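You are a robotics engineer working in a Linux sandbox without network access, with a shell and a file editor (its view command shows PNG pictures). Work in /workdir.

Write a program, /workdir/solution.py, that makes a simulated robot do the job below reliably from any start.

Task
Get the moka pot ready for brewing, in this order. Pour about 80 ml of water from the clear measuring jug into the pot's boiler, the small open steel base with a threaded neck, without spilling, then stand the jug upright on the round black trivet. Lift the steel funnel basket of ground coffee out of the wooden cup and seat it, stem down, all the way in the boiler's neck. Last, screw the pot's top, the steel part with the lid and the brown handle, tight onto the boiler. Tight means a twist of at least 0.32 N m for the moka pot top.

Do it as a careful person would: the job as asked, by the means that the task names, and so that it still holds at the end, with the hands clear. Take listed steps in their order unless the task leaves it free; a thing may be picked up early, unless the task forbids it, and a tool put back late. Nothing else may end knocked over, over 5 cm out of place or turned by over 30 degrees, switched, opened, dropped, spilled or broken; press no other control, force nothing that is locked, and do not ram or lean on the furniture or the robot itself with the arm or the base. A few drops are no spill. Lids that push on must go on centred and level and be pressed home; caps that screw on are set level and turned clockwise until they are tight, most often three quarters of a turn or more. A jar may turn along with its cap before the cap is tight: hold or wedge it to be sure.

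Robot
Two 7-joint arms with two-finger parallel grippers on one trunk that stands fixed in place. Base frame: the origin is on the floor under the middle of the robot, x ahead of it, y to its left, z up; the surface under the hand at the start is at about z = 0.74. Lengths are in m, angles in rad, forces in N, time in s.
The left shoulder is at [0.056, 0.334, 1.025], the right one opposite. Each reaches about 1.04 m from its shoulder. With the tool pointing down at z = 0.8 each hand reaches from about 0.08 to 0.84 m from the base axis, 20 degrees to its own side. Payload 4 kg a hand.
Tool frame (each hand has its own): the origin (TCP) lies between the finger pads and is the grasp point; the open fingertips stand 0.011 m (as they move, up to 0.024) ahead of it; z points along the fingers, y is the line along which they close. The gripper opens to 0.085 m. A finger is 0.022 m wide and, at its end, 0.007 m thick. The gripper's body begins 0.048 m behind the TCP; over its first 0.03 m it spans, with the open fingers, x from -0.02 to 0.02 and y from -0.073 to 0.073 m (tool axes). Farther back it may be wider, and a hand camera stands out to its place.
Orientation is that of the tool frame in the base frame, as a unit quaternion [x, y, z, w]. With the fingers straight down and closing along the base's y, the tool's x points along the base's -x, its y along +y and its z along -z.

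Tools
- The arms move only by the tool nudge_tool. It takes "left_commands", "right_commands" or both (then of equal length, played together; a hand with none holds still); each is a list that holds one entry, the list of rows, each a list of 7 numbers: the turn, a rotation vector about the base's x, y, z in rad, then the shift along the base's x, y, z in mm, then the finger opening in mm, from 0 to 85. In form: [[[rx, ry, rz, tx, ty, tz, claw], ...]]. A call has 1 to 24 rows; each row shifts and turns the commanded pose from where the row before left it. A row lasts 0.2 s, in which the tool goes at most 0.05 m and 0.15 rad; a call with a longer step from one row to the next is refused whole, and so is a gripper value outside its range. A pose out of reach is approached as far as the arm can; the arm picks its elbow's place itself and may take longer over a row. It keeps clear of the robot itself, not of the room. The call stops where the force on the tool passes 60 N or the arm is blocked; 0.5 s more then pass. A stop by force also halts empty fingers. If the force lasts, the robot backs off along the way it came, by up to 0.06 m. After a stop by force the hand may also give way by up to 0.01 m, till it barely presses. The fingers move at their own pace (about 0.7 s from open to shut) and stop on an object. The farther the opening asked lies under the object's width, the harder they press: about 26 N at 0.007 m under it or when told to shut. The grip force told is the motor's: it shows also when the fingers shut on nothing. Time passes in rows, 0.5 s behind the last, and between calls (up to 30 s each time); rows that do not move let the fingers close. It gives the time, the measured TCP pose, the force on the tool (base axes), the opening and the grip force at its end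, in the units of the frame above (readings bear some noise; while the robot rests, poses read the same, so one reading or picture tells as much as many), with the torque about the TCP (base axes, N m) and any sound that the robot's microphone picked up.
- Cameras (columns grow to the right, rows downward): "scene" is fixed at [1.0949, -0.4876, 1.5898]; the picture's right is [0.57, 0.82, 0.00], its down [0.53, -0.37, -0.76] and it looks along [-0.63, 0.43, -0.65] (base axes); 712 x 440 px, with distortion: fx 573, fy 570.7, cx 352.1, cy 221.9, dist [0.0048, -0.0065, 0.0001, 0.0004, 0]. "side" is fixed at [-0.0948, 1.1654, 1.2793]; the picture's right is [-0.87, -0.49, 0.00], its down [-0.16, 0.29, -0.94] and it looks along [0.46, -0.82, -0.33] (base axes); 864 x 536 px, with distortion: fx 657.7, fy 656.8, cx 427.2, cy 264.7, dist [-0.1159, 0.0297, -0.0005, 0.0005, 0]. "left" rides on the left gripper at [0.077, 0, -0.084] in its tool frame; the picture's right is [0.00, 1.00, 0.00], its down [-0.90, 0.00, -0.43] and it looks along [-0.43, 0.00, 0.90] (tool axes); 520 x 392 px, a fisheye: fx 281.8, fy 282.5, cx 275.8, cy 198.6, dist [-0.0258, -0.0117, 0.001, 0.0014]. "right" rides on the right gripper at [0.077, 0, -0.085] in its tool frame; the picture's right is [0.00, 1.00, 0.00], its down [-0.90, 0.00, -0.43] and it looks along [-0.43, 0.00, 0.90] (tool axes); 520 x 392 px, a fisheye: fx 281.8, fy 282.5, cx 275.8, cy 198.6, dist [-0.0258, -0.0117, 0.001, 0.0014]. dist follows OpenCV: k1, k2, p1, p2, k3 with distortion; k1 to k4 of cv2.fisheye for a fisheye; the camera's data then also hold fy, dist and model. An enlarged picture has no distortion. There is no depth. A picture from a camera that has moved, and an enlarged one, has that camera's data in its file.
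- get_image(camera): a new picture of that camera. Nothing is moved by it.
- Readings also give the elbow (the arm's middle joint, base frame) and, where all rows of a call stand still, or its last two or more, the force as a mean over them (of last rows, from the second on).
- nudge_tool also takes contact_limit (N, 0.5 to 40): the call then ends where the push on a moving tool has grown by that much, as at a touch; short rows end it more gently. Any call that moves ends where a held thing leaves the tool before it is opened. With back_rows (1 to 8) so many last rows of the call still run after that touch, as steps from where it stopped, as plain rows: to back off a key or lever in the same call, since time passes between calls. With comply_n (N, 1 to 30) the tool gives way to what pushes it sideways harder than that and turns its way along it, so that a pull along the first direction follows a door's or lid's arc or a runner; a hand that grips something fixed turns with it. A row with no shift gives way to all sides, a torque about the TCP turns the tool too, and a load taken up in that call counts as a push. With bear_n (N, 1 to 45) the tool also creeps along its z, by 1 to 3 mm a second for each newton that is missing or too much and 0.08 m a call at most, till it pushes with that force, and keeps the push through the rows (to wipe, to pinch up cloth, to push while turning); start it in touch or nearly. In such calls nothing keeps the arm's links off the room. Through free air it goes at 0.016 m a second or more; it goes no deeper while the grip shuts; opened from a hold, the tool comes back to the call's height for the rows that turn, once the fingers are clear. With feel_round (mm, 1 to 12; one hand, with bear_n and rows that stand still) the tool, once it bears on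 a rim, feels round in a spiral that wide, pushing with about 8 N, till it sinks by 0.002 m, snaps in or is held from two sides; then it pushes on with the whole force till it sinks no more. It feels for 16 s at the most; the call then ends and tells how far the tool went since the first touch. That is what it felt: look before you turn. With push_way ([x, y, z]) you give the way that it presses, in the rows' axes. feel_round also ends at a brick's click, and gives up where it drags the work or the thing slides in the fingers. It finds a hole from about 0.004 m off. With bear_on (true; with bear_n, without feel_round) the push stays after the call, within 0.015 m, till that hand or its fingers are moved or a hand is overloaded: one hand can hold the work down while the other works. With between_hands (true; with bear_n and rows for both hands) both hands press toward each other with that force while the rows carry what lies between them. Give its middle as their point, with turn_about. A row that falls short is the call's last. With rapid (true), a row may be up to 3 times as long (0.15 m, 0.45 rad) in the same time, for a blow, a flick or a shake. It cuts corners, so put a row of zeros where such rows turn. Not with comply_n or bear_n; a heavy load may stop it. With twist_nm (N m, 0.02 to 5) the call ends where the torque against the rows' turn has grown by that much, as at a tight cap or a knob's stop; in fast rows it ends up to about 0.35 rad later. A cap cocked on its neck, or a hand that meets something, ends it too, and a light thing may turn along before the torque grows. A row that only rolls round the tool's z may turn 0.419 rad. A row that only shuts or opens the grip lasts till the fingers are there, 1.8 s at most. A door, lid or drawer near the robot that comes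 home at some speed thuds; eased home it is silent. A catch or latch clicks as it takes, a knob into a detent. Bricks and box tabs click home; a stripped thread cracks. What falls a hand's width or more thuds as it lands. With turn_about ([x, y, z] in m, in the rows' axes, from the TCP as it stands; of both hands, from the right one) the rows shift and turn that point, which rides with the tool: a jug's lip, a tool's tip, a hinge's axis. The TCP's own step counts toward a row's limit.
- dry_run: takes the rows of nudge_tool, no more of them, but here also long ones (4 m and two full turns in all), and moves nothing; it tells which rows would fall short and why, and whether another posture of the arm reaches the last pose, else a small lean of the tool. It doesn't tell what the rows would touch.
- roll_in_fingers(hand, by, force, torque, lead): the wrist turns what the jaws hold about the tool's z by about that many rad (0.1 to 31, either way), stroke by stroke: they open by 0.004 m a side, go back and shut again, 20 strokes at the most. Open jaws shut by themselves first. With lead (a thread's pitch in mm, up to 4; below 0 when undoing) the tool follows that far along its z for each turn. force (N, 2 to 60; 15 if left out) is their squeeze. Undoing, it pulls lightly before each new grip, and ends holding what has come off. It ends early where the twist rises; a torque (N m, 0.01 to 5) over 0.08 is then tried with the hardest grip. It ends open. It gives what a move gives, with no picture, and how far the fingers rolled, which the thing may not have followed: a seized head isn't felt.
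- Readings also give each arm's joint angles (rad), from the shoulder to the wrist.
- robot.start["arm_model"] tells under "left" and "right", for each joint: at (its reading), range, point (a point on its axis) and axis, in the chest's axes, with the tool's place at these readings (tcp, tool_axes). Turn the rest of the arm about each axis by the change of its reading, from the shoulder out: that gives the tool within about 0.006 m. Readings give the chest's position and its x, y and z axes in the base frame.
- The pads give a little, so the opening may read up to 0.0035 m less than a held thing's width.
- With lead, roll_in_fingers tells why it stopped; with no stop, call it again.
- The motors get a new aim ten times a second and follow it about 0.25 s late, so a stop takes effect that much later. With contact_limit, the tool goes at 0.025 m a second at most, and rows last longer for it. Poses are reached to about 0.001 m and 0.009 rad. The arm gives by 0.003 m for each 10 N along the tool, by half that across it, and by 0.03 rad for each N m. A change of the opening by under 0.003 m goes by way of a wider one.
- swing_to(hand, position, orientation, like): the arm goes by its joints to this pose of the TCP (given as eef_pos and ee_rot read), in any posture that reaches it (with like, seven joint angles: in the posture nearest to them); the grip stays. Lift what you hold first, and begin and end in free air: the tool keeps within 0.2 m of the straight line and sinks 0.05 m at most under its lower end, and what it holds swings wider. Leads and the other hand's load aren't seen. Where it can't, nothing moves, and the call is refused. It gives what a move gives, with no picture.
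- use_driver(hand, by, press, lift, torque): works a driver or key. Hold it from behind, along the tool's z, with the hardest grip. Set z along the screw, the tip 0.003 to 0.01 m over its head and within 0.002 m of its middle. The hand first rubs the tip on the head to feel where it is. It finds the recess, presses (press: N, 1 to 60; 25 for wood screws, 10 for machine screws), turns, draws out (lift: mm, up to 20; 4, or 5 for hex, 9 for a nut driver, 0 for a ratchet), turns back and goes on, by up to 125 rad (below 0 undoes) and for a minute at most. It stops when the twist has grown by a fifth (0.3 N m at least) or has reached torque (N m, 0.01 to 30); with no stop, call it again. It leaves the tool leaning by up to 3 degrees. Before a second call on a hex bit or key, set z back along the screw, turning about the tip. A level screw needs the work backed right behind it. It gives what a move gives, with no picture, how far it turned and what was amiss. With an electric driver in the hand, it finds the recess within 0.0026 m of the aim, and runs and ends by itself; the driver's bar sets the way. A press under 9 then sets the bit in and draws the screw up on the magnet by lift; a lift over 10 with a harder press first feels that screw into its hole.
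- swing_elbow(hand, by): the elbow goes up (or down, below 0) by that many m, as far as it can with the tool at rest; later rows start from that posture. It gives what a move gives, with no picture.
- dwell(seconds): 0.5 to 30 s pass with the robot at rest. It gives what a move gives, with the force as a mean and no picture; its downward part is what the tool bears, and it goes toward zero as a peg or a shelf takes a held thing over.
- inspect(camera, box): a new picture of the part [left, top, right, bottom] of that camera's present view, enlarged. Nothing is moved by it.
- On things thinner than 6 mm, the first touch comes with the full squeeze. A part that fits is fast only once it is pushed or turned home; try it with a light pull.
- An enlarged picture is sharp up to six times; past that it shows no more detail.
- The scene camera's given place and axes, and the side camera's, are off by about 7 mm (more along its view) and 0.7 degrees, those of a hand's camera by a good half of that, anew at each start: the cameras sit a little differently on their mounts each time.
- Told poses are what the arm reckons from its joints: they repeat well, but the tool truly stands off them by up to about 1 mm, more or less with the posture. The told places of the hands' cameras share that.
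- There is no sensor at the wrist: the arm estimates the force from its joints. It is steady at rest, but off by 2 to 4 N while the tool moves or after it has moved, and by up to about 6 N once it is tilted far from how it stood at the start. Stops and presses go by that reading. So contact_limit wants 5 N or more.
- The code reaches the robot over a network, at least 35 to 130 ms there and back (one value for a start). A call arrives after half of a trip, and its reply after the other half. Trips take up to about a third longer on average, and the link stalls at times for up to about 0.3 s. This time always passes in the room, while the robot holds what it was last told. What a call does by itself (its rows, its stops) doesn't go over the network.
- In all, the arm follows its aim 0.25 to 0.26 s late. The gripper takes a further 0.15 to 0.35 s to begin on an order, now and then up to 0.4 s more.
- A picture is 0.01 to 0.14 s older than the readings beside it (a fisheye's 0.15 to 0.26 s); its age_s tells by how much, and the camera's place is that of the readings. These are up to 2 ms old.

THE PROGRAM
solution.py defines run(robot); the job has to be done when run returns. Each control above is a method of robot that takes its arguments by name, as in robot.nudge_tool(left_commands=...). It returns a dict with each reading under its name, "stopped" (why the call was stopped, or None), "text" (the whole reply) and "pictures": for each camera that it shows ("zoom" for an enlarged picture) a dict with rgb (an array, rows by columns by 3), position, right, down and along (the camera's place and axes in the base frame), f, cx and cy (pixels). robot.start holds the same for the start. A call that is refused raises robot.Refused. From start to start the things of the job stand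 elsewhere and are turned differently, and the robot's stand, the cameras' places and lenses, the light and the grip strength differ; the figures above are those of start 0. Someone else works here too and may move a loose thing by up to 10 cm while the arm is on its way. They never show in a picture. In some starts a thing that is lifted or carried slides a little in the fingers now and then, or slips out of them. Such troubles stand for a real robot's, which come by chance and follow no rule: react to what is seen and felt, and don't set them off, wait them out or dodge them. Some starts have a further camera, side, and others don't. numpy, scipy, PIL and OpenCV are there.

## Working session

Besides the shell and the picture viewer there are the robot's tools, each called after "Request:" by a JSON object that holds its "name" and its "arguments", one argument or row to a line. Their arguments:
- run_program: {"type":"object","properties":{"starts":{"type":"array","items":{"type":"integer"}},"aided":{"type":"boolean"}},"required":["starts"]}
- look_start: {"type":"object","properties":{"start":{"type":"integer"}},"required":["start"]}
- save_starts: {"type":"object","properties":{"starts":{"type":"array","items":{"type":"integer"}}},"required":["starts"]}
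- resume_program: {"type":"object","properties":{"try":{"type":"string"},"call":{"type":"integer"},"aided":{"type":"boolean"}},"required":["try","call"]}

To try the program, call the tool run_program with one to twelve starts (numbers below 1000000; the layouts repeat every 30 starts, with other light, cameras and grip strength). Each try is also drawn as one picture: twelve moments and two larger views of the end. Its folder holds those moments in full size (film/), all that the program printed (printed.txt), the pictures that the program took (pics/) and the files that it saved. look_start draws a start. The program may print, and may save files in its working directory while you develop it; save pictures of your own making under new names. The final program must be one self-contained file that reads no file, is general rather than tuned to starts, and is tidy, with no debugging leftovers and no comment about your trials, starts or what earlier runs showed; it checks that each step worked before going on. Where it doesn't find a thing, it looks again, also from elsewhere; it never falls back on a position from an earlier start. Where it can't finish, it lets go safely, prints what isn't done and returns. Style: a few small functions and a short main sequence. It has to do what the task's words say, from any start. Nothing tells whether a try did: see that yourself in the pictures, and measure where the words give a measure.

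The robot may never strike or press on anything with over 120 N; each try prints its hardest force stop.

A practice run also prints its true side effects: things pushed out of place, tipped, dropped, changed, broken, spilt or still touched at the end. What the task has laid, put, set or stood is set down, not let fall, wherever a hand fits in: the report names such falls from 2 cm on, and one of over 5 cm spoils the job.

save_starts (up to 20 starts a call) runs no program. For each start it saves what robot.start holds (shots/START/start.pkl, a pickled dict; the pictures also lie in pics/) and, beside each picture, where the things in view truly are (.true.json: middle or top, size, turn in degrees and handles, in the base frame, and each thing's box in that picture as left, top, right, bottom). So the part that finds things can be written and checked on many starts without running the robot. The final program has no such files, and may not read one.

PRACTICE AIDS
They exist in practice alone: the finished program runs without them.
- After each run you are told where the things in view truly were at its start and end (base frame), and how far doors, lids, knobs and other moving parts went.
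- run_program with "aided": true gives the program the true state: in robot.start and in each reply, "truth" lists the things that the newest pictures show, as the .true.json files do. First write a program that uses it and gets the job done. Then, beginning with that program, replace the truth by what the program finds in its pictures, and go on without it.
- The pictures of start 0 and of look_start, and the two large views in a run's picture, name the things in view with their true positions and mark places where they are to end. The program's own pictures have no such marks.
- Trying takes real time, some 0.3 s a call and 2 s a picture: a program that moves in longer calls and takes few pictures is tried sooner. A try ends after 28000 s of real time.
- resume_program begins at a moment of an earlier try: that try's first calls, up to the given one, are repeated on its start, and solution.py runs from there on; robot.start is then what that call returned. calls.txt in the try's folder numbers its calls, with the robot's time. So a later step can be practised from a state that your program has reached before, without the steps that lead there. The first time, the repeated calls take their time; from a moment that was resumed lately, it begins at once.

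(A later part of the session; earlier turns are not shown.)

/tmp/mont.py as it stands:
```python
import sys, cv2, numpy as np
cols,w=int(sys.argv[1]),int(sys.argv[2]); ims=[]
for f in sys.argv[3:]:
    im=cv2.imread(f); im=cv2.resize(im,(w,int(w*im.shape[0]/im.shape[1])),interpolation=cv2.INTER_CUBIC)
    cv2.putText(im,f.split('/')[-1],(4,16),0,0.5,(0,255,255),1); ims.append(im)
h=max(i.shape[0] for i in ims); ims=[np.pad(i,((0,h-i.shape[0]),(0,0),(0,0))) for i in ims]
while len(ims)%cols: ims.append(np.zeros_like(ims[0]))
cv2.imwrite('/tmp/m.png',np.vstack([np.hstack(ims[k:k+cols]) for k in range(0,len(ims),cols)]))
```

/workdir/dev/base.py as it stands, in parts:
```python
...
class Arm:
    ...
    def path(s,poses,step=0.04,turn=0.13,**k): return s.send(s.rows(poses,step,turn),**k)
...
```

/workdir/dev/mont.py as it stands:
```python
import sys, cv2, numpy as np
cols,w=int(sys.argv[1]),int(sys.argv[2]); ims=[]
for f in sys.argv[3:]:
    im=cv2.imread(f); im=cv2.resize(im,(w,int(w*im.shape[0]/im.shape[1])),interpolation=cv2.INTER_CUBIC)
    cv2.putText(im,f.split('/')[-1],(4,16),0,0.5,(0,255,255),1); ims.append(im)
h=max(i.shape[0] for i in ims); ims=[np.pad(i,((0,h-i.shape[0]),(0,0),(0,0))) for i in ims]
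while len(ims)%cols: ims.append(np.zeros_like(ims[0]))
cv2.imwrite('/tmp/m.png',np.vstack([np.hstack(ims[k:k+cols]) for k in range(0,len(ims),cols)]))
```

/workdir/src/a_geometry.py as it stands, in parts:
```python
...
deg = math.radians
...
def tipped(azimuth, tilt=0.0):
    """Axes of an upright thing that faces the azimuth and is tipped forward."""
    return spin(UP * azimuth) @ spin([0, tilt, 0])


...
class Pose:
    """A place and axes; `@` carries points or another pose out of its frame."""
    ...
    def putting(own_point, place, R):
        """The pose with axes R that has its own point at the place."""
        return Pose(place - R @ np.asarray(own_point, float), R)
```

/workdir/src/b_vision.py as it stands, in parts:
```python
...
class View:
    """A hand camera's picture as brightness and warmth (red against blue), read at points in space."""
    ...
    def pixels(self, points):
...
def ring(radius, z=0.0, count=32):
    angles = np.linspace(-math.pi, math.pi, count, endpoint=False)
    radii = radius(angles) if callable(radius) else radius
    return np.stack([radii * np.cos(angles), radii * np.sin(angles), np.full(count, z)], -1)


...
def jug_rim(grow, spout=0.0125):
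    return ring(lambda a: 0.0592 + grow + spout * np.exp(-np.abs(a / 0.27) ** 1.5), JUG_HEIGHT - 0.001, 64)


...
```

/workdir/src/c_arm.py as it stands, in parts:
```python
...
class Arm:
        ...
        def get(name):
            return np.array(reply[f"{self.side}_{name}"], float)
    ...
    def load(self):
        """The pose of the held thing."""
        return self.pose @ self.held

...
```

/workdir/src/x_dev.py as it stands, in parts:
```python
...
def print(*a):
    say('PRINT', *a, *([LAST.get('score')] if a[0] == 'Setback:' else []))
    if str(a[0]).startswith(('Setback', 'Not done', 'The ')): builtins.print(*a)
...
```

```bash
cd /workdir && python dev/mont.py 2 700 runs/052_start329/film/10_201s.png runs/052_start329/film/11_222s.png; cat dev/pic.py; cat src/a_geometry.py
```

```text
from h1 import *
ims=[]
for a in sys.argv[3:]:
    r,ns=a.split(':'); ns=[int(n) for n in ns.split(',')]
    for d in load('runs/'+r):
        if d['n'] in ns:
            t=d['truth'].get('coffee funnel basket',{})
            ims.append((d['picture']['rgb'],f"{r[-3:]}:{d['n']} {t.get('tilt')} {t.get('centre')}"))
montage(ims,int(sys.argv[1]),int(sys.argv[2]))
import math
from collections import namedtuple
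from functools import partial
from itertools import product

import cv2
import numpy as np
from scipy.optimize import least_squares
from scipy.spatial.transform import Rotation

UP = np.array([0.0, 0.0, 1.0])
deg = math.radians
norm = np.linalg.norm


class Setback(Exception):
    """A step did not work out."""


# ---------------------------------------------------------------- geometry

def spin(vector):
    return Rotation.from_rotvec(vector).as_matrix()


def wrap(angle):
    return (angle + math.pi) % math.tau - math.pi


def heading(azimuth):
    return np.array([math.cos(azimuth), math.sin(azimuth), 0.0])


def bearing(vector):
    return math.atan2(vector[1], vector[0])


def at_height(point, z):
    return np.array([point[0], point[1], z])


def nearby(*distances):
    """Level shifts: none, and by each distance in eight ways."""
    return [np.zeros(3)] + [far * heading(way * math.pi / 4) for far in distances for way in range(8)]


def tipped(azimuth, tilt=0.0):
    """Axes of an upright thing that faces the azimuth and is tipped forward."""
    return spin(UP * azimuth) @ spin([0, tilt, 0])


def pointing(azimuth, lean=0.0):
    """Tool axes: camera side toward the azimuth, fingers leaning that way from straight down."""
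    return tipped(azimuth, -lean) @ np.diag([1.0, -1.0, -1.0])


class Pose:
    """A place and axes; `@` carries points or another pose out of its frame."""

    def __init__(self, p=(0, 0, 0), R=np.eye(3)):
        self.p, self.R = np.array(p, float), np.array(R, float)

    def __matmul__(self, other):
        if isinstance(other, Pose):
            return Pose(self @ other.p, self.R @ other.R)
        return np.asarray(other, float) @ self.R.T + self.p

    def __add__(self, shift):
        return Pose(self.p + shift, self.R)

    def tilt(self):
        return math.acos(np.clip(self.R[2, 2], -1, 1))

    def upright(self, place):
        """An upright pose at the place that faces the same way."""
        return Pose(place, tipped(bearing(self.R[:, 0])))

    def inverse(self):
        return Pose(-self.p @ self.R, self.R.T)

    @staticmethod
    def putting(own_point, place, R):
        """The pose with axes R that has its own point at the place."""
        return Pose(place - R @ np.asarray(own_point, float), R)
```

View /tmp/m.png

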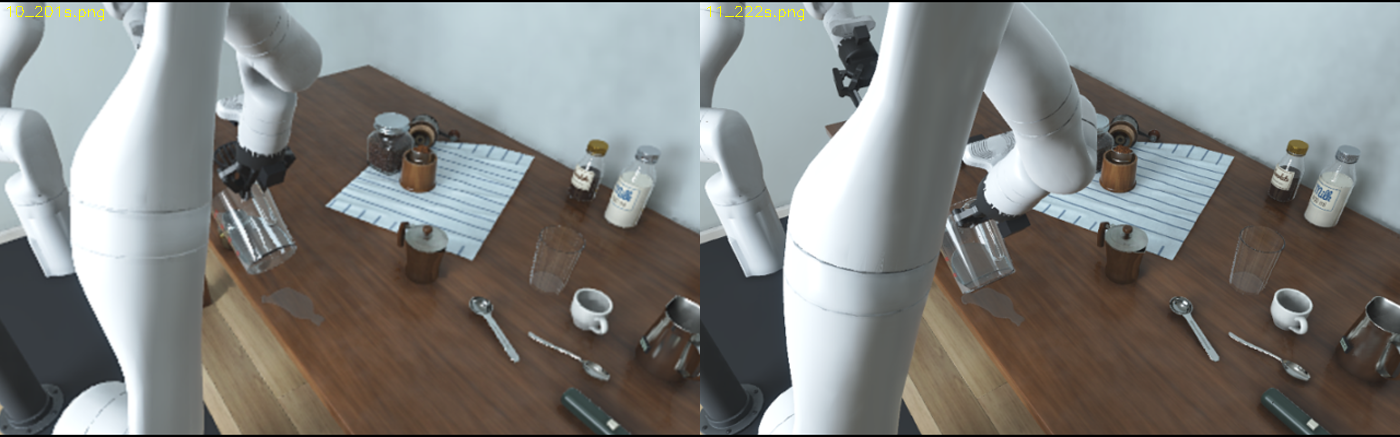

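```bash
cd /workdir && cat src/b_vision.py; cat dev/h1.py; ls shots | head -40 | tr '\n' ' '
```

```text
# ---------------------------------------------------------------- pictures

EYE = np.array([0.077, 0.0, -0.0845])       # a hand camera's place and line of sight, tool frame
GAZE = np.array([-0.4307, 0.0, 0.9025])
DROOP = math.atan2(-GAZE[0], GAZE[2])


class View:
    """A hand camera's picture as brightness and warmth (red against blue), read at points in space."""

    def __init__(self, picture, tool, mount=Pose()):
        axes = np.array([picture["right"], picture["down"], picture["along"]]).T
        self.picture, self.tool = picture, tool
        self.told = tool.inverse() @ Pose(picture["position"], Rotation.from_matrix(axes).as_matrix())
        self.pose = tool @ self.told @ mount
        rgb = picture["rgb"].astype(np.float32) + 6
        self.layers = np.dstack([np.log(rgb.mean(2)), (rgb[..., 0] - rgb[..., 2]) / rgb.sum(2)])

    def pixels(self, points):
        lens = self.picture
        x, y, z = np.moveaxis((self.pose.inverse() @ points).astype(np.float32), -1, 0)
        if lens.get("model") == "fisheye":
            off = np.hypot(x, y) + 1e-9
            angle = np.arctan2(off, z)
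            scale = angle * np.polyval([*lens["dist"][::-1], 1], angle ** 2) / off
        else:
            scale = 1 / np.maximum(z, 1e-3)
        return lens["cx"] + lens["f"] * x * scale, lens["cy"] + lens.get("fy", lens["f"]) * y * scale

    def reader(self, near, grain):
        """A function from points to (brightness, warmth), smoothed to the grain; NaN outside."""
        layers = cv2.GaussianBlur(self.layers, (0, 0),
                                  max(0.3, 0.4 * grain * self.picture["f"] / norm(near - self.pose.p)))

        def read(points):
            u, v = (np.atleast_2d(a).astype(np.float32) for a in self.pixels(points))
            return np.moveaxis(cv2.remap(layers, u, v, cv2.INTER_LINEAR, borderValue=(np.nan, np.nan)), -1, 0)
        return read


def ring(radius, z=0.0, count=32):
    angles = np.linspace(-math.pi, math.pi, count, endpoint=False)
    radii = radius(angles) if callable(radius) else radius
    return np.stack([radii * np.cos(angles), radii * np.sin(angles), np.full(count, z)], -1)


def sure(lead, scale):
    """How clearly, from -1 to 1, the leads of each candidate are above zero."""
    return np.nan_to_num(np.tanh(lead / scale)).mean(-1)


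def rate(views, match, base, offsets, grain, pivot=(0, 0, 0)):
    """How well the pictures match a thing at each offset (shift, turn about the pivot) from base."""
    scores = np.zeros(len(offsets))
    for view in views:
        read = view.reader(base.p, grain)
        for first in range(0, len(offsets), 4000):
            part = offsets[first:first + 4000]
            turns = (base.R @ spin(part[:, 3:])).transpose(0, 2, 1)
            places = (base @ (part[:, :3] + pivot))[:, None]
            scores[first:first + 4000] += match(lambda points: read((points - pivot) @ turns + places), grain)
    return scores / len(views)


def lattice(counts, steps):
    axes = [np.arange(-count, count + 1) * step for count, step in zip(counts, steps)]
    return np.stack(np.meshgrid(*axes, indexing="ij"), -1).reshape(-1, 6)


def fit(views, match, base, spans, grain=0.002, lever=0.05, pivot=(0, 0, 0), drag=(0, 0)):
    """The best matching pose about the spans (x, y, z, turns) round base, and its score less drag * (shift, turn)."""
    spans, best, pivot = np.array(spans, float), np.zeros(6), np.array(pivot, float)
    units = np.array([1, 1, 1, 1 / lever, 1 / lever, 1 / lever])
    counts, step = np.ceil(spans / (grain * units)), grain
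    for _ in range(12):
        offsets = best + lattice(counts, step * units)
        scores = (rate(views, match, base, offsets, max(step, 0.0006), pivot)
                  - norm(offsets.reshape(-1, 2, 3), axis=2) @ drag)
        moved, best = np.abs((offsets[scores.argmax()] - best) / units).max(), offsets[scores.argmax()]
        if moved < (counts.max() - 0.5) * step:
            step /= 2
        if step < 0.0001:
            break
        counts = (spans > 0) * 2
    return base @ Pose.putting(pivot, best[:3] + pivot, spin(best[3:])), scores.max()


def true_mount(views, necks):
    """How a camera sits off its told pose, from where it saw the boiler's neck in several views."""
    rays = [view.pose.inverse() @ neck for view, neck in zip(views, necks)]

    def misfit(guess):
        mount, neck = Pose(guess[:3], spin(guess[3:6])), [*guess[6:], TABLE + BOILER_HEIGHT]
        misses = [np.cross((view.tool @ view.told @ mount).inverse() @ neck, ray / norm(ray))
                  for view, ray in zip(views, rays)]
        return np.r_[np.ravel(misses) / 0.0005, guess[:3] / 0.003, guess[3:6] / 0.006]
    result = least_squares(misfit, np.r_[np.zeros(6), necks[0][:2]], x_scale=0.001)
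    return Pose(result.x[:3], spin(result.x[3:6])), np.abs(result.fun[:-6]).max() * 0.0005


# ---------------------------------------------------------------- the things and how they look
# Each match takes `see` (points in the thing's frame -> brightness, warmth) and the grain in metres.

TABLE, NEAR_EDGE = 0.74, 0.27         # the table's height, and the least x at which a thing is well on it
NECK_RADIUS, BOILER_HEIGHT = 0.026, 0.0615
TRIVET_RADIUS, TRIVET_HEIGHT = 0.072, 0.014
LID_RADIUS, LID_HEIGHT = 0.0408, 0.092
FLANGE_RADII = (0.0244, 0.0274)
CUP_RADIUS, CUP_HEIGHT = 0.035, 0.076
STANDING = Pose([0.011, 0, 0.012], tipped(0, deg(13)))      # the funnel's flange from the cup's mouth: on the rim,
LYING = Pose([0.0165, 0, -0.0065], tipped(0, deg(54)))      # and fallen over inside
JUG_HEIGHT = 0.145
WATER_RADIUS = 0.034


def match_neck(see, grain):
    """The boiler's bright rim round its darker inside; origin in the middle of the rim."""
    return sure(see(ring(NECK_RADIUS + grain))[0] - see(ring(NECK_RADIUS - grain))[0], 0.9)


def match_near_neck(see, grain):
    """From close above: the half of the rim that faces x, whose dark top ends at the bright thread."""
    inner, outer = (see(ring(0.0275 + side * grain, 0, 48)[13:36])[0] for side in (-1, 1))
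    return sure(outer - inner, 0.9)


def match_boiler(see, grain):
    inside, shoulder = see(ring(0.014, 0, 12)), see(ring(0.032, -0.016, 12))
    table = see(ring(0.06, -BOILER_HEIGHT, 12))
    return (3 * match_neck(see, grain) + sure(table[1] - inside[1], 0.06)
            + sure(shoulder[0] - inside[0], 0.5) + sure(table[0] - inside[0] + 0.2, 0.3)) / 6


def match_trivet(see, grain):
    """A colourless slatted disc on the wood; origin in the middle of its top."""
    edge, table = (see(ring(TRIVET_RADIUS + side * (grain + 0.001), -0.003)) for side in (-1, 1))
    slats = see(ring(0.045))
    return np.minimum(sure(table[1] - edge[1] + 0.1 * (table[0] - edge[0]), 0.08),
                      0.6 + 0.4 * sure(0.1 - slats[1], 0.04))


def match_lid(see, grain):
    """A round steel lid; origin in the middle of its edge."""
    inner, outer = see(ring(LID_RADIUS - grain)), see(ring(LID_RADIUS + grain))
    return sure(np.abs(inner[0] - outer[0]) + 3 * (outer[1] - inner[1]), 0.6)


def match_top(see, grain):
    knob, steel = see(ring(0.0065, 0.024, 16)), see(ring(0.029, 0.003, 16))
    return (2 * match_lid(see, grain) + sure(knob[1] - steel[1], 0.08) + sure(0.07 - steel[1], 0.04)) / 4


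def match_held_top(see, grain):
    """The lid and its dark knob as the camera of the hand that holds it sees them, x toward that camera."""
    inner, outer = (see(ring(0.0092 + side * grain, 0, 16) @ tipped(0, deg(56)).T + 0.0225 * UP) for side in (-1, 1))
    return (2 * match_lid(see, grain) + sure(outer[0] - inner[0], 0.4)) / 3


def match_top_handle(see, grain):
    """The top's steel arm and brown handle along its x, the spout opposite."""
    def stands_out(points, aside):
        points = np.array(points)
        return see(points), (see(points + [0, aside, 0]) + see(points - [0, aside, 0])) / 2
    arm, beside_arm = stands_out([[x, 0, -0.001] for x in (0.044, 0.047, 0.05, 0.053)], 0.009)
    grip, beside_grip = stands_out([[x, 0, -0.004] for x in (0.06, 0.063, 0.066, 0.069)], 0.013)
    spout, beside_spout = stands_out([[x, 0, -0.003] for x in (-0.043, -0.045)], 0.02)
    return (sure(beside_arm[1] - arm[1], 0.1) + sure(0.07 - arm[1], 0.04) + sure(grip[1] - 0.07, 0.04)
            + sure(grip[1] - beside_grip[1], 0.1) + sure(beside_spout[0] - spout[0], 0.5)) / 5


def match_jar(see, grain):
    """A jar's plain bright lid; origin in the middle of its top."""
    inner, outer, middle = see(ring(0.042 - grain)), see(ring(0.046 + grain)), see(ring(0.02))
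    return np.minimum(sure(inner[0] - outer[0], 0.3), sure(0.05 - middle[1], 0.03))


def match_funnel(see, grain):
    """A steel flange round brown grounds; origin in the middle of the flange."""
    low, high = FLANGE_RADII
    inset = min(grain, (high - low) / 2)
    within, inner, outer, beyond = (see(ring(r, 0, 40)) for r in (low - grain, low + inset, high - inset, high + grain))
    grounds = see(ring(0.014, 0, 40))
    edges = (2 * sure(inner[0] - within[0], 0.7) + sure(np.abs(outer[0] - beyond[0]), 0.5)) / 3
    return np.minimum(edges, sure(grounds[1] - inner[1] - 0.08, 0.05))


def match_lying_funnel(see, grain):
    """The cup's rim round its shaded inside, and the raised half of the flange; origin in the cup's mouth."""
    within, flange = (np.tensordot([1, -3], see(LYING @ -ring(FLANGE_RADII[0] + more, 0, 60)[17:44]), 1)
                      for more in (-grain, min(grain, 0.0015)))
    shade, rim = (see(ring(CUP_RADIUS + side * grain))[0] for side in (-1, 1))
    return (sure(flange - within, 0.7) + sure(rim - shade, 0.4)) / 2


def jug_rim(grow, spout=0.0125):
    return ring(lambda a: 0.0592 + grow + spout * np.exp(-np.abs(a / 0.27) ** 1.5), JUG_HEIGHT - 0.001, 64)


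def match_rim(see, grain, spout=0.0125):
    """The jug's rim, a dark and colourless line; origin under the jug's axis, x toward the spout."""
    wide = 0.0012 + 1.5 * grain
    line, inner, outer = (np.tensordot([1, 3], see(jug_rim(grow, spout)), 1) for grow in (0, -wide, wide))
    return sure(np.minimum(inner, outer) - line, 0.3)


def match_held_rim(see, grain):
    """The rim from low behind: a dark line at the back, and further on the edge of the paler glass."""
    wide, forward = 0.0012 + 1.5 * grain, ring(1.0, 0, 64)[:, :1]
    line, inner, outer = (see(jug_rim(grow) + (0.001 + grow * forward) * UP) for grow in (0, -wide, wide))
    dark = np.minimum(*(np.tensordot([1, 3], beside - line, 1) for beside in (inner, outer)))
    return sure(np.where(forward[:, 0] < -0.5, dark, inner[0] - line[0] + 3 * (outer[1] - inner[1])), 0.4)


def match_jug(see, grain):
    water, table = see(ring(0.044, 0.033, 16)), see(ring(0.064, 0.033, 16))
    return (2 * match_rim(see, grain, 0) + sure(table[1] - water[1], 0.08)) / 3


def water_level(view, neck):
    """The water's height over the table, from its far edge against the boiler's dark wall; 0 where none shows."""
    eye, heights = view.pose.p, np.arange(0.004, 0.046, 0.00025)
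    arc = ring(WATER_RADIUS, 0, 160)[50:111] @ tipped(bearing(neck - eye)).T
    edges = at_height(neck, TABLE) + arc + heights[:, None, None] * UP
    in_mouth = eye + (edges - eye) * (neck[2] - eye[2]) / (edges[..., 2:] - eye[2])
    hidden = norm(in_mouth - neck, axis=-1) > NECK_RADIUS - 0.0015
    profile = np.ma.median(np.ma.array(view.reader(neck, 0.0006)(edges)[0], mask=hidden), axis=1).filled(np.nan)
    steps = np.nan_to_num(np.correlate(profile, np.repeat([0.1, 0, -0.1], [10, 1, 10]), "valid"))
    return heights[steps.argmax() + 10] if steps.max() > 0.3 and steps.argmax() > 2 else 0.0
import sys,time; sys.path.insert(0,'dev')
exec(''.join(open(f'src/{f}.py').read() for f in 'a_geometry b_vision c_arm d_find'.split()))
from show import load, montage
np.set_printoptions(precision=1,suppress=True,linewidth=200)
def view_of(d): return View(d['picture'],Pose(*d['tool']),Pose(*d['mount']))
def draw(v,sets):
    im=np.ascontiguousarray(v.picture['rgb']).copy()
    for pts,c in sets:
        for u,w in zip(*v.pixels(pts)): cv2.circle(im,(int(u),int(w)),2,c,-1)
    return im
if __name__=='__main__':
    ims=[]
    for r in ['034_start70']:
        for d in load('runs/'+r):
            if 'top' in d:
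                v=view_of(d); t=Pose(*d['top'])
                ims.append((draw(v,[(t@ring(LID_RADIUS),(255,0,0)),(t@ring(0.0092,0.0225,12),(0,255,0))]),str(d['n'])))
    print(ims[0][0].shape); montage([ims[k] for k in (0,3,4,5,6,9)],3,480)
0 1 10 11 12 13 14 15 16 17 18 19 2 20 21 22 23 24 25 26 27 28 29 3 30 31 32 33 34 35 36 37 38 39 4 5 6 7 8 9 
```

```bash
cd /workdir && cat > /tmp/l.py <<'EOF'
import sys; sys.path.insert(0,'dev')
from h1 import *
for r in ['052_start329','052_start324']:
    for d in load('runs/'+r):
        if d['n']>58 and d['n']<100: print(r,d['n'],d['tag'],d['side'],d['picture']['rgb'].shape)
EOF
python /tmp/l.py; python - <<'EOF'
import json,glob
for f in sorted(glob.glob('/workdir/shots/0/pics/*scene*.true.json')):
    t=json.load(open(f))
    t=t if isinstance(t,list) else t.get('things',t)
    for x in t:
        if 'jug' in str(x): print(x)
EOF
ls dev
```

```text
052_start329 60 ['close_in', 'refind', 'confirm'] right (520, 520, 3)
052_start329 61 ['turn_jug', 'close_in', 'refind'] right (392, 520, 3)
052_start329 62 ['refind', 'scan', 'confirm'] right (520, 520, 3)
052_start329 64 ['close_in', 'refind', 'confirm'] right (520, 520, 3)
052_start329 76 ['close_in', 'refind', 'confirm'] right (520, 520, 3)
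052_start329 82 ['pour_water', 'take_jug', 'see_held_jug'] right (520, 520, 3)
052_start329 85 ['close_in', 'refind', 'confirm'] left (520, 520, 3)
052_start329 88 ['pour_water', 'bring_jug', 'see_held_jug'] right (520, 520, 3)
052_start329 89 ['bring_jug', 'refind', 'confirm'] left (520, 520, 3)
052_start329 90 ['attempt', 'pour_water', 'millilitres'] left (520, 520, 3)
052_start329 92 ['trickle', 'tip_and_watch', 'see_held_jug'] right (520, 520, 3)
052_start329 93 ['trickle', 'tip_and_watch', 'see_held_jug'] left (520, 520, 3)
052_start329 95 ['trickle', 'tip_and_watch', 'see_held_jug'] right (520, 520, 3)
052_start329 96 ['trickle', 'tip_and_watch', 'see_held_jug'] left (520, 520, 3)
052_start329 97 ['pour_water', 'trickle', 'millilitres'] left (520, 520, 3)
052_start329 99 ['trickle', 'tip_and_watch', 'see_held_jug'] right (520, 520, 3)
052_start324 61 ['close_in', 'refind', 'confirm'] right (520, 520, 3)
052_start324 73 ['close_in', 'refind', 'confirm'] right (520, 520, 3)
052_start324 85 ['close_in', 'refind', 'confirm'] right (520, 520, 3)
052_start324 86 ['turn_jug', 'close_in', 'refind'] right (392, 520, 3)
052_start324 93 ['run', 'attempt', 'survey'] right (392, 520, 3)
052_start324 95 ['run', 'attempt', 'survey'] left (392, 520, 3)
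052_start324 97 ['run', 'attempt', 'survey'] left (392, 520, 3)
052_start324 99 ['run', 'attempt', 'survey'] right (392, 520, 3)
{'name': 'measuring jug', 'centre': [0.476, -0.356, 0.812], 'size': [0.173, 0.12, 0.145], 'yaw': -166.0, 'tilt': 0, 'foot_top_z': [0.74, 0.885], 'handles': [[0.398, -0.375, 0.82]], 'box': [161, 311, 243, 419]}
base.py
brief.sh
f1.py
f2.py
f3.py
f5.py
f6.py
g1.py
g2.py
geo.py
h1.py
h2.py
h3.py
h4.py
h5.py
j1.py
j2.py
j3.py
j4.py
j5.py
j6.py
j7.py
j8.py
j9.py
jugvol.py
kin.py
l1.py
log.sh
m1.png
m2.png
mont.py
p2.py
p3.py
p4.py
pic.py
plans.py
plans2.py
probe_head.sh
resume_head.py
show.py
sub.py
summ.py
t1.py
t2.py
t3.py
t4.py
t5.py
truths.py
v1.py
v2.py
v3.py
v4.py
v5.py
v6.py
v7.py
v8.py
with.sh
```

```bash
cd /workdir && python dev/pic.py 3 480 052_start329:76,82,88,93 052_start324:61,85; cat dev/jugvol.py; cat dev/resume_head.py; cat dev/with.sh
```

```text
import numpy as np
z=np.linspace(0.004,0.145,142)[:,None,None]; x=np.linspace(-0.08,0.08,321)[None,:,None]; y=np.linspace(-0.07,0.07,141)[None,None,:]
r=0.0505+(0.058-0.0505)*z/0.145
ins=(x*x+y*y<r*r)
for lipx in (0.058,0.0705):
  print(lipx,[ (t,round(float((ins&(-(x-lipx)*np.sin(np.radians(t))+(z-0.145)*np.cos(np.radians(t))<0)).sum()*0.001*0.0005*0.001*1e6))) for t in range(54,82,2)])
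def resumed(robot, funnel, mount=None):
    robot.start['pictures'] = {s: robot.get_image(camera=s)['pictures'][s] for s in ('left', 'right')}
    b = Bench(robot); b.lost = set(); f = np.array([*funnel, 0.828])
    b.places = {'boiler': Pose([0.32, 0.1, 0.8015]), 'funnel': Pose(f), 'top': Pose(at_height(f - [0.217, 0.257, 0], 0.832), tipped(deg(90))), 'jar': Pose(at_height(f + [-0.016, 0.101, 0], 0.871))}
    if mount: b.right.mount = Pose(np.array(mount[0]) / 1000, spin(np.radians(mount[1])))
    b.right.wrist_flipped = True
    return b
def show(tag=''):
    arm = LAST['bench'].right; arm.look()
    f, c = LAST['coffee funnel basket'], LAST.get('wooden grounds cup', {})
    builtins.print(tag, 'funnel', f['centre'], f['tilt'], f['yaw'], 'cup', c.get('centre'), c.get('yaw'), 'w', arm.width, 'F', arm.force.round(0))
#!/bin/sh
# with.sh <<EOF extra code : the dev build with extra code behind it
cd /workdir; ./build.sh; cat >> solution.py; python -m py_compile solution.py
```

View /tmp/m.png

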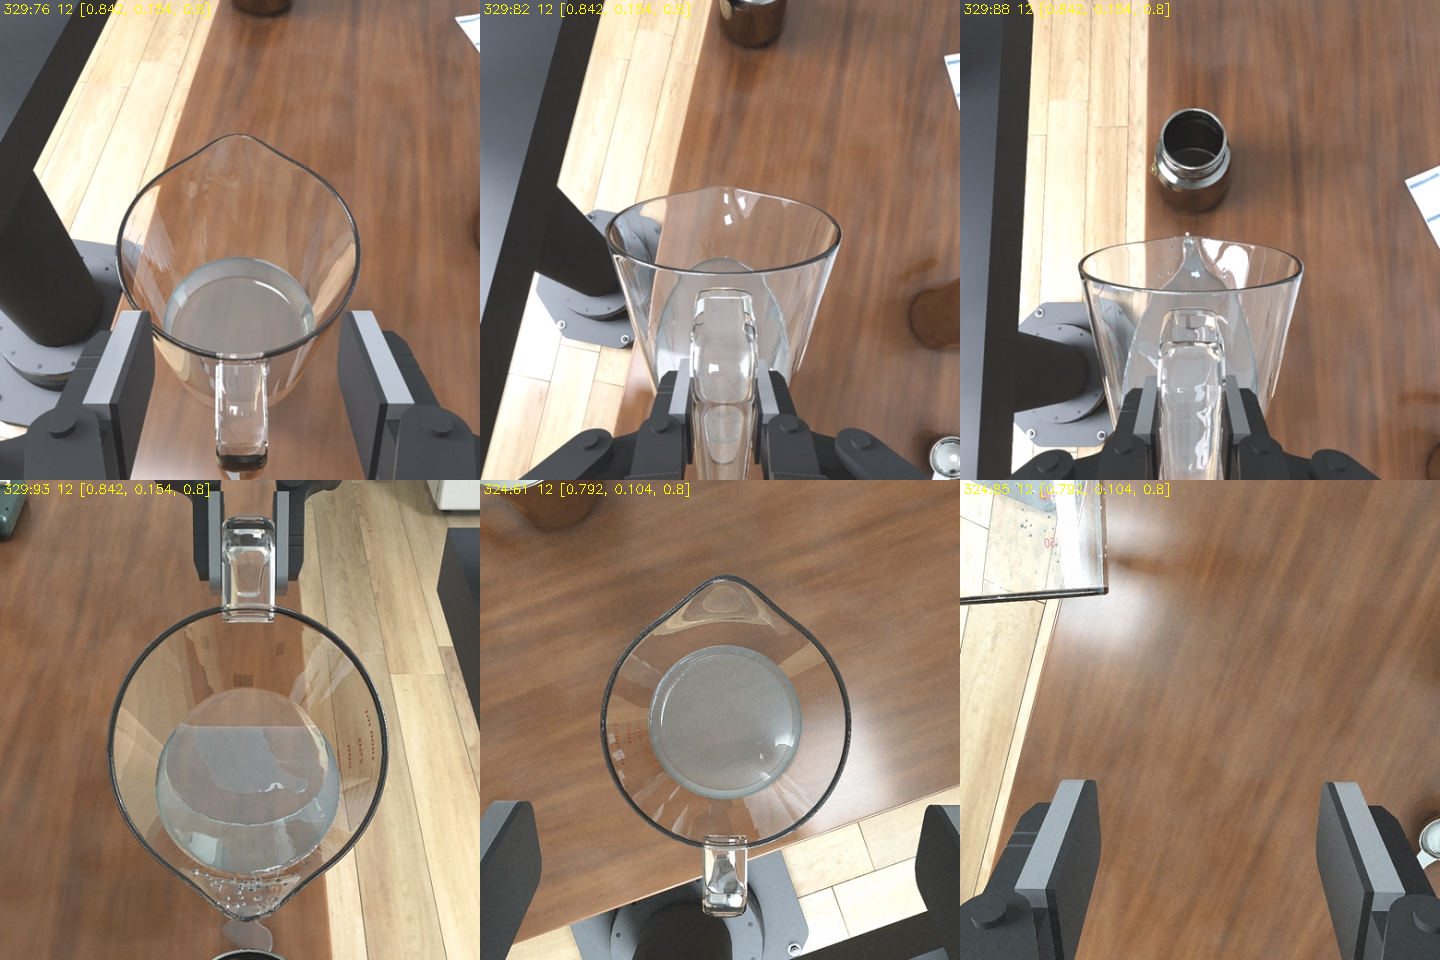

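```bash
cd /workdir && for r in runs/00[3-9]* runs/01[0-4]*; do echo $r $(ls $r/pics | grep -c png) $(ls $r/*.png 2>/dev/null | wc -l); done; ls; cat dev/probe_head.sh; head -c 1500 runs/003*/printed.txt
```

```text
runs/003_start0 17 1
runs/004_start0 26 1
runs/005_start3 18 1
runs/006_start3 16 1
runs/007_start0 4 1
runs/008_start0 14 1
runs/009_start3 17 1
runs/010_start3 11 1
runs/011_start3 13 1
runs/012_start3 1 1
runs/013_start3 5 1
runs/014_start3 24 1
__pycache__
build.sh
dev
pics
runs
shots
solution.py
src
src_v1
src_v2
src_v3
src_v4
src_v5
start0
#!/bin/sh
cd /workdir; cat src/a_geometry.py src/b_vision.py src/c_arm.py > solution.py; cat >> solution.py <<'EOT'

np.set_printoptions(precision=1, suppress=True, linewidth=200)
T, CLOCK, GRIP = {}, [0], [0]
_call = Arm.call
def _logged(self, tool, **a):
    o = _call(self, tool, **a)
    for t in o.get('truth', []): T[t['name']] = {**T.get(t['name'], {}), **t}
    CLOCK[0] = o.get('clock', CLOCK[0]); GRIP[0] = o.get(self.side + '_gripper_force', GRIP[0])
    return o
Arm.call = _logged
LOG = open('log.txt', 'w')
def say(*a): print(*a, file=LOG, flush=True)
EOT
cat >> solution.py
['Refused', 'start']
<class 'list'> [{'name': 'measuring jug', 'centre': [0.476, -0.356, 0.812], 'size': [0.173, 0.12, 0.145], 'yaw': -166.0, 'tilt': 0, 'foot_top_z': [0.74, 0.885], 'handles': [[0.398, -0.375, 0.82]]}, {'name': 'moka boiler', 'centre': [0.452, 0.239, 0.771], 'size': [0.08, 0.073, 0.063], 'yaw': 167.0, 'tilt': 0, 'foot
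1.6039457321166992 ['stopped', 'text', 'clock', 'left_eef_pos', 'left_ee_rot', 'left_wrist_force', 'left_ft_torque', 'left_grip_width', 'left_gripper_force', 'left_joint angles', 'left_elbow', 'right_eef_pos', 'right_ee_rot', 'right_wrist_force', 'right_ft_torque', 'right_grip_width', 'right_gripper_force', 'right_joint angles', 'right_elbow', "left joints allow a turn about the tool's z of", 'chest position', 'chest axes', 'truth', 'pictures'] []
clock: 1.8
left_eef_pos: [0.4871, 0.2378, 0.8994]
left_ee_rot: [0.0, 0.976, -0.001, -0.217]
left_wrist_force: [-2.1, -1.4, -0.8]
left_ft_torque: [0.14, -0.34, -0.05]
left_grip_width: 0.0851
left_gripper_force: 0.0
left_joint angles: [-0.309, 1.011, -1.056, 1.285, 0.576, 1.649, 2.436]
left_elbow: [0.3939, 0.4461, 1.2529]
right_eef_pos: [0.4514, -0.0846, 1.0342]
right_ee_rot: [0.0, 1.0, 0.0, 0.0]
right_wrist_force: [-0.1, 0.7, 0.3]
right_ft_torque: [-0.21, 0.04, -0.2]
right_grip_width: 0.0851
right_gripper_force: 0.1
right_joint angles: [0.255, 0.422, -0.463, 1.408, 0.188, 1.354, 2.419]
right_elbow: [0.2261, -0.2928, 1.4101]
left joints allow a turn about the tool's z of: [0.873, -6.283]
chest position: 
```

```bash
cd /workdir && python dev/mont.py 6 250 $(ls runs/003_start0/pics/*zoom.png runs/004_start0/pics/*zoom.png runs/005_start3/pics/*zoom.png runs/006_start3/pics/*zoom.png| head -36); ls runs/003_start0/pics/*zoom.png runs/004_start0/pics/*zoom.png runs/005_start3/pics/*zoom.png runs/006_start3/pics/*zoom.png| head -36 | sed 's/runs.//; s/.pics//; s/_zoom.png//' | tr '\n' ' '
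```

```text
003_start0/003 003_start0/006 003_start0/011 003_start0/013 003_start0/017 003_start0/020 003_start0/022 003_start0/023 003_start0/024 003_start0/025 003_start0/026 004_start0/005 004_start0/008 004_start0/012 004_start0/015 004_start0/019 004_start0/022 004_start0/027 004_start0/032 004_start0/035 004_start0/040 004_start0/045 004_start0/053 004_start0/056 004_start0/060 004_start0/063 004_start0/067 004_start0/070 004_start0/075 004_start0/082 004_start0/085 004_start0/089 004_start0/091 005_start3/025 005_start3/029 005_start3/032 
```

View /tmp/m.png

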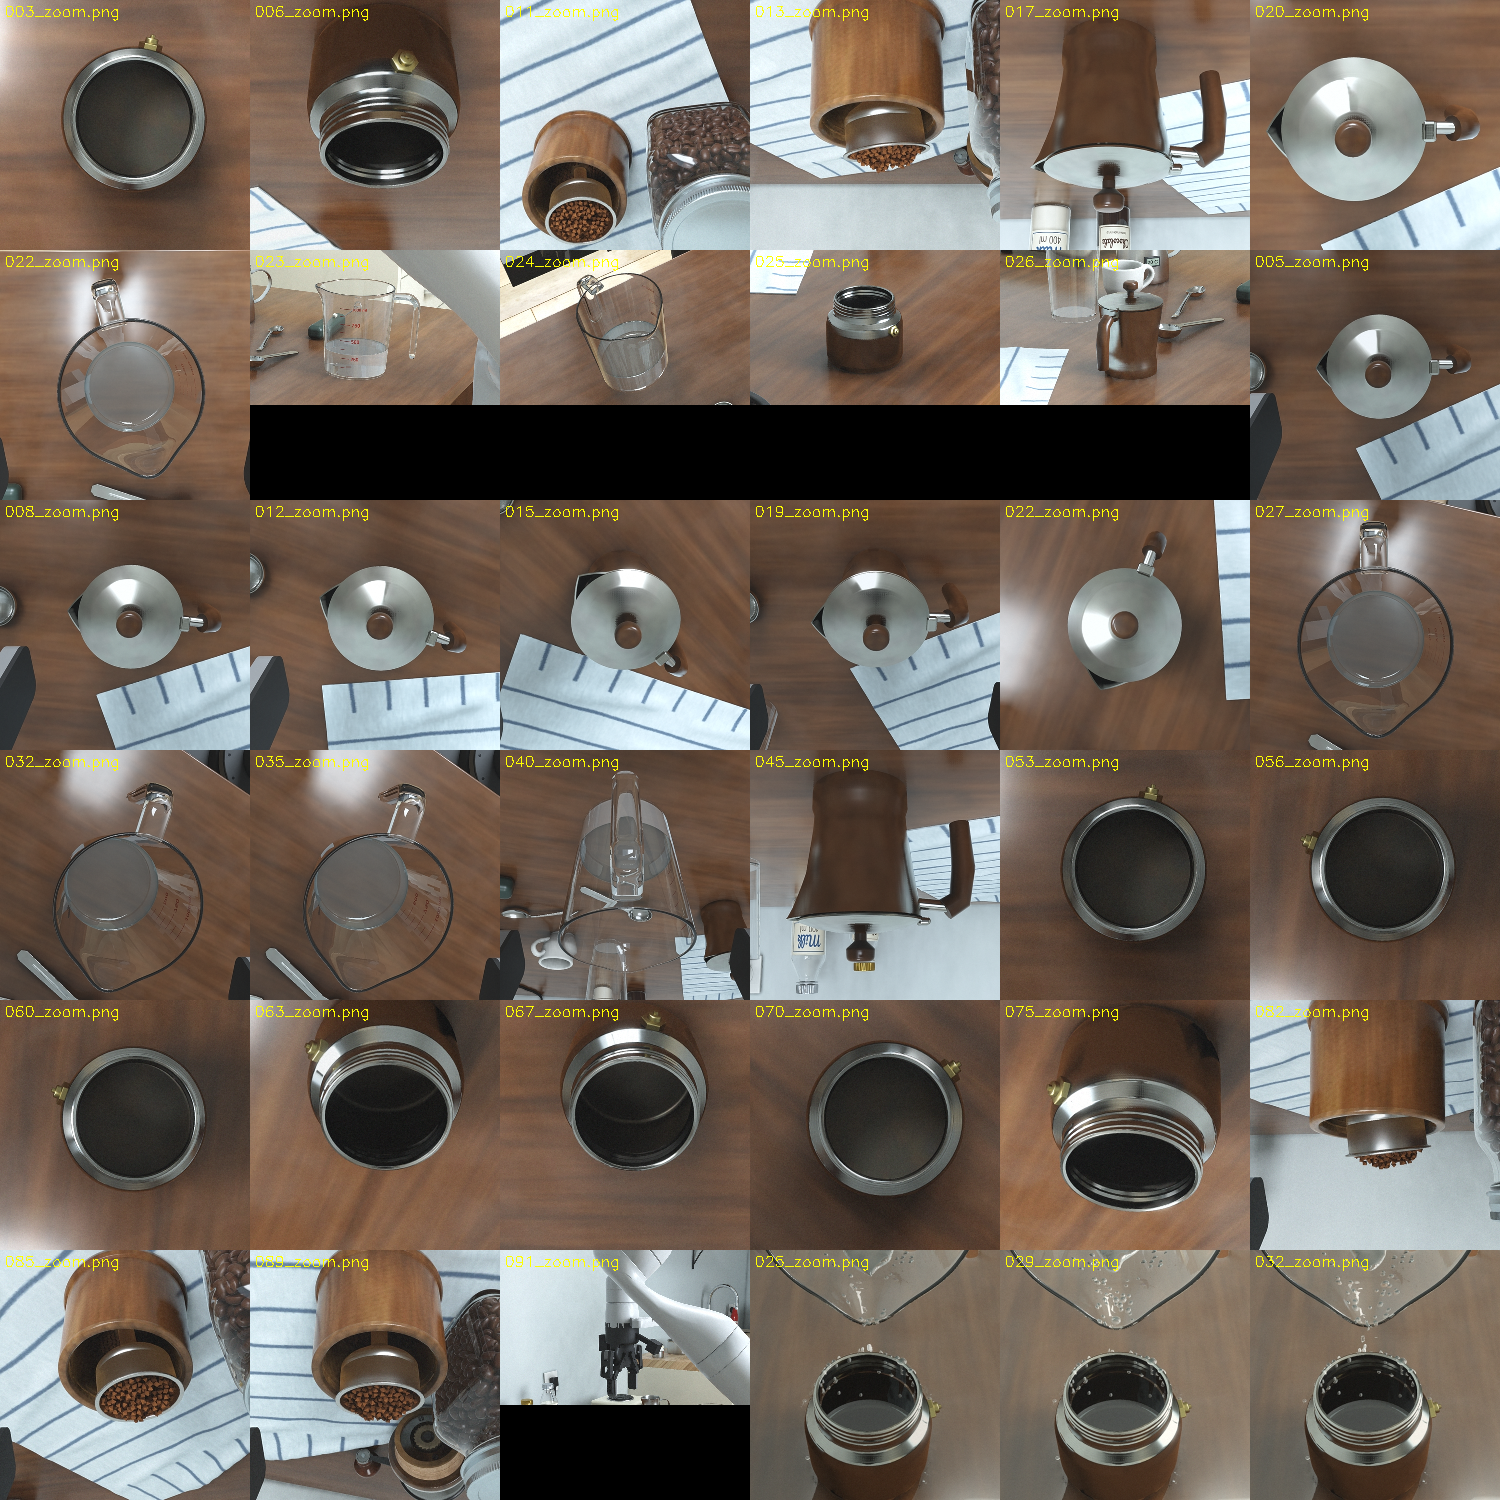

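```bash
cd /workdir && cat > /tmp/l.py <<'EOF'
import sys,json; sys.path.insert(0,'dev')
from h1 import *
j=json.load(open('runs/003_start0/pics/023_zoom.json')); print({k:v for k,v in j.items()})
im=cv2.imread('runs/003_start0/pics/023_zoom.png')
pic=dict(j); pic['rgb']=im[...,::-1]
v=View(pic,Pose())
jug=Pose.putting([-0.015,0,0.0722],[0.476,-0.356,0.812],tipped(deg(14)))
S=2; im=cv2.resize(im,None,fx=S,fy=S,interpolation=cv2.INTER_CUBIC)
# shift so that rim matches
def px(p):
    u,w=v.pixels(jug@np.array(p)); return np.stack([u,w],-1)*S
for u in px(jug_rim(0)): cv2.circle(im,tuple(int(x) for x in u),2,(0,0,255),-1)
for u in px(ring(0.0525,0)): cv2.circle(im,tuple(int(x) for x in u),2,(0,0,255),-1)
for x in np.arange(-0.11,-0.049,0.01):
    for z in np.arange(0,0.151,0.01):
        cv2.circle(im,tuple(int(q) for q in px([x,0.0,z])),2,(0,255,0),-1)
cv2.imwrite('/tmp/m.png',im[50:1000,350:1400])
EOF
python /tmp/l.py
```

```text
{'position': [-0.0948, 1.1654, 1.2793], 'right': [-0.8731, -0.4875, 0.0], 'down': [-0.1618, 0.2898, -0.9433], 'along': [0.4599, -0.8236, -0.3319], 'f': 3502.5, 'cx': -119.5, 'cy': 455.3, 'age_s': 0.045}
```

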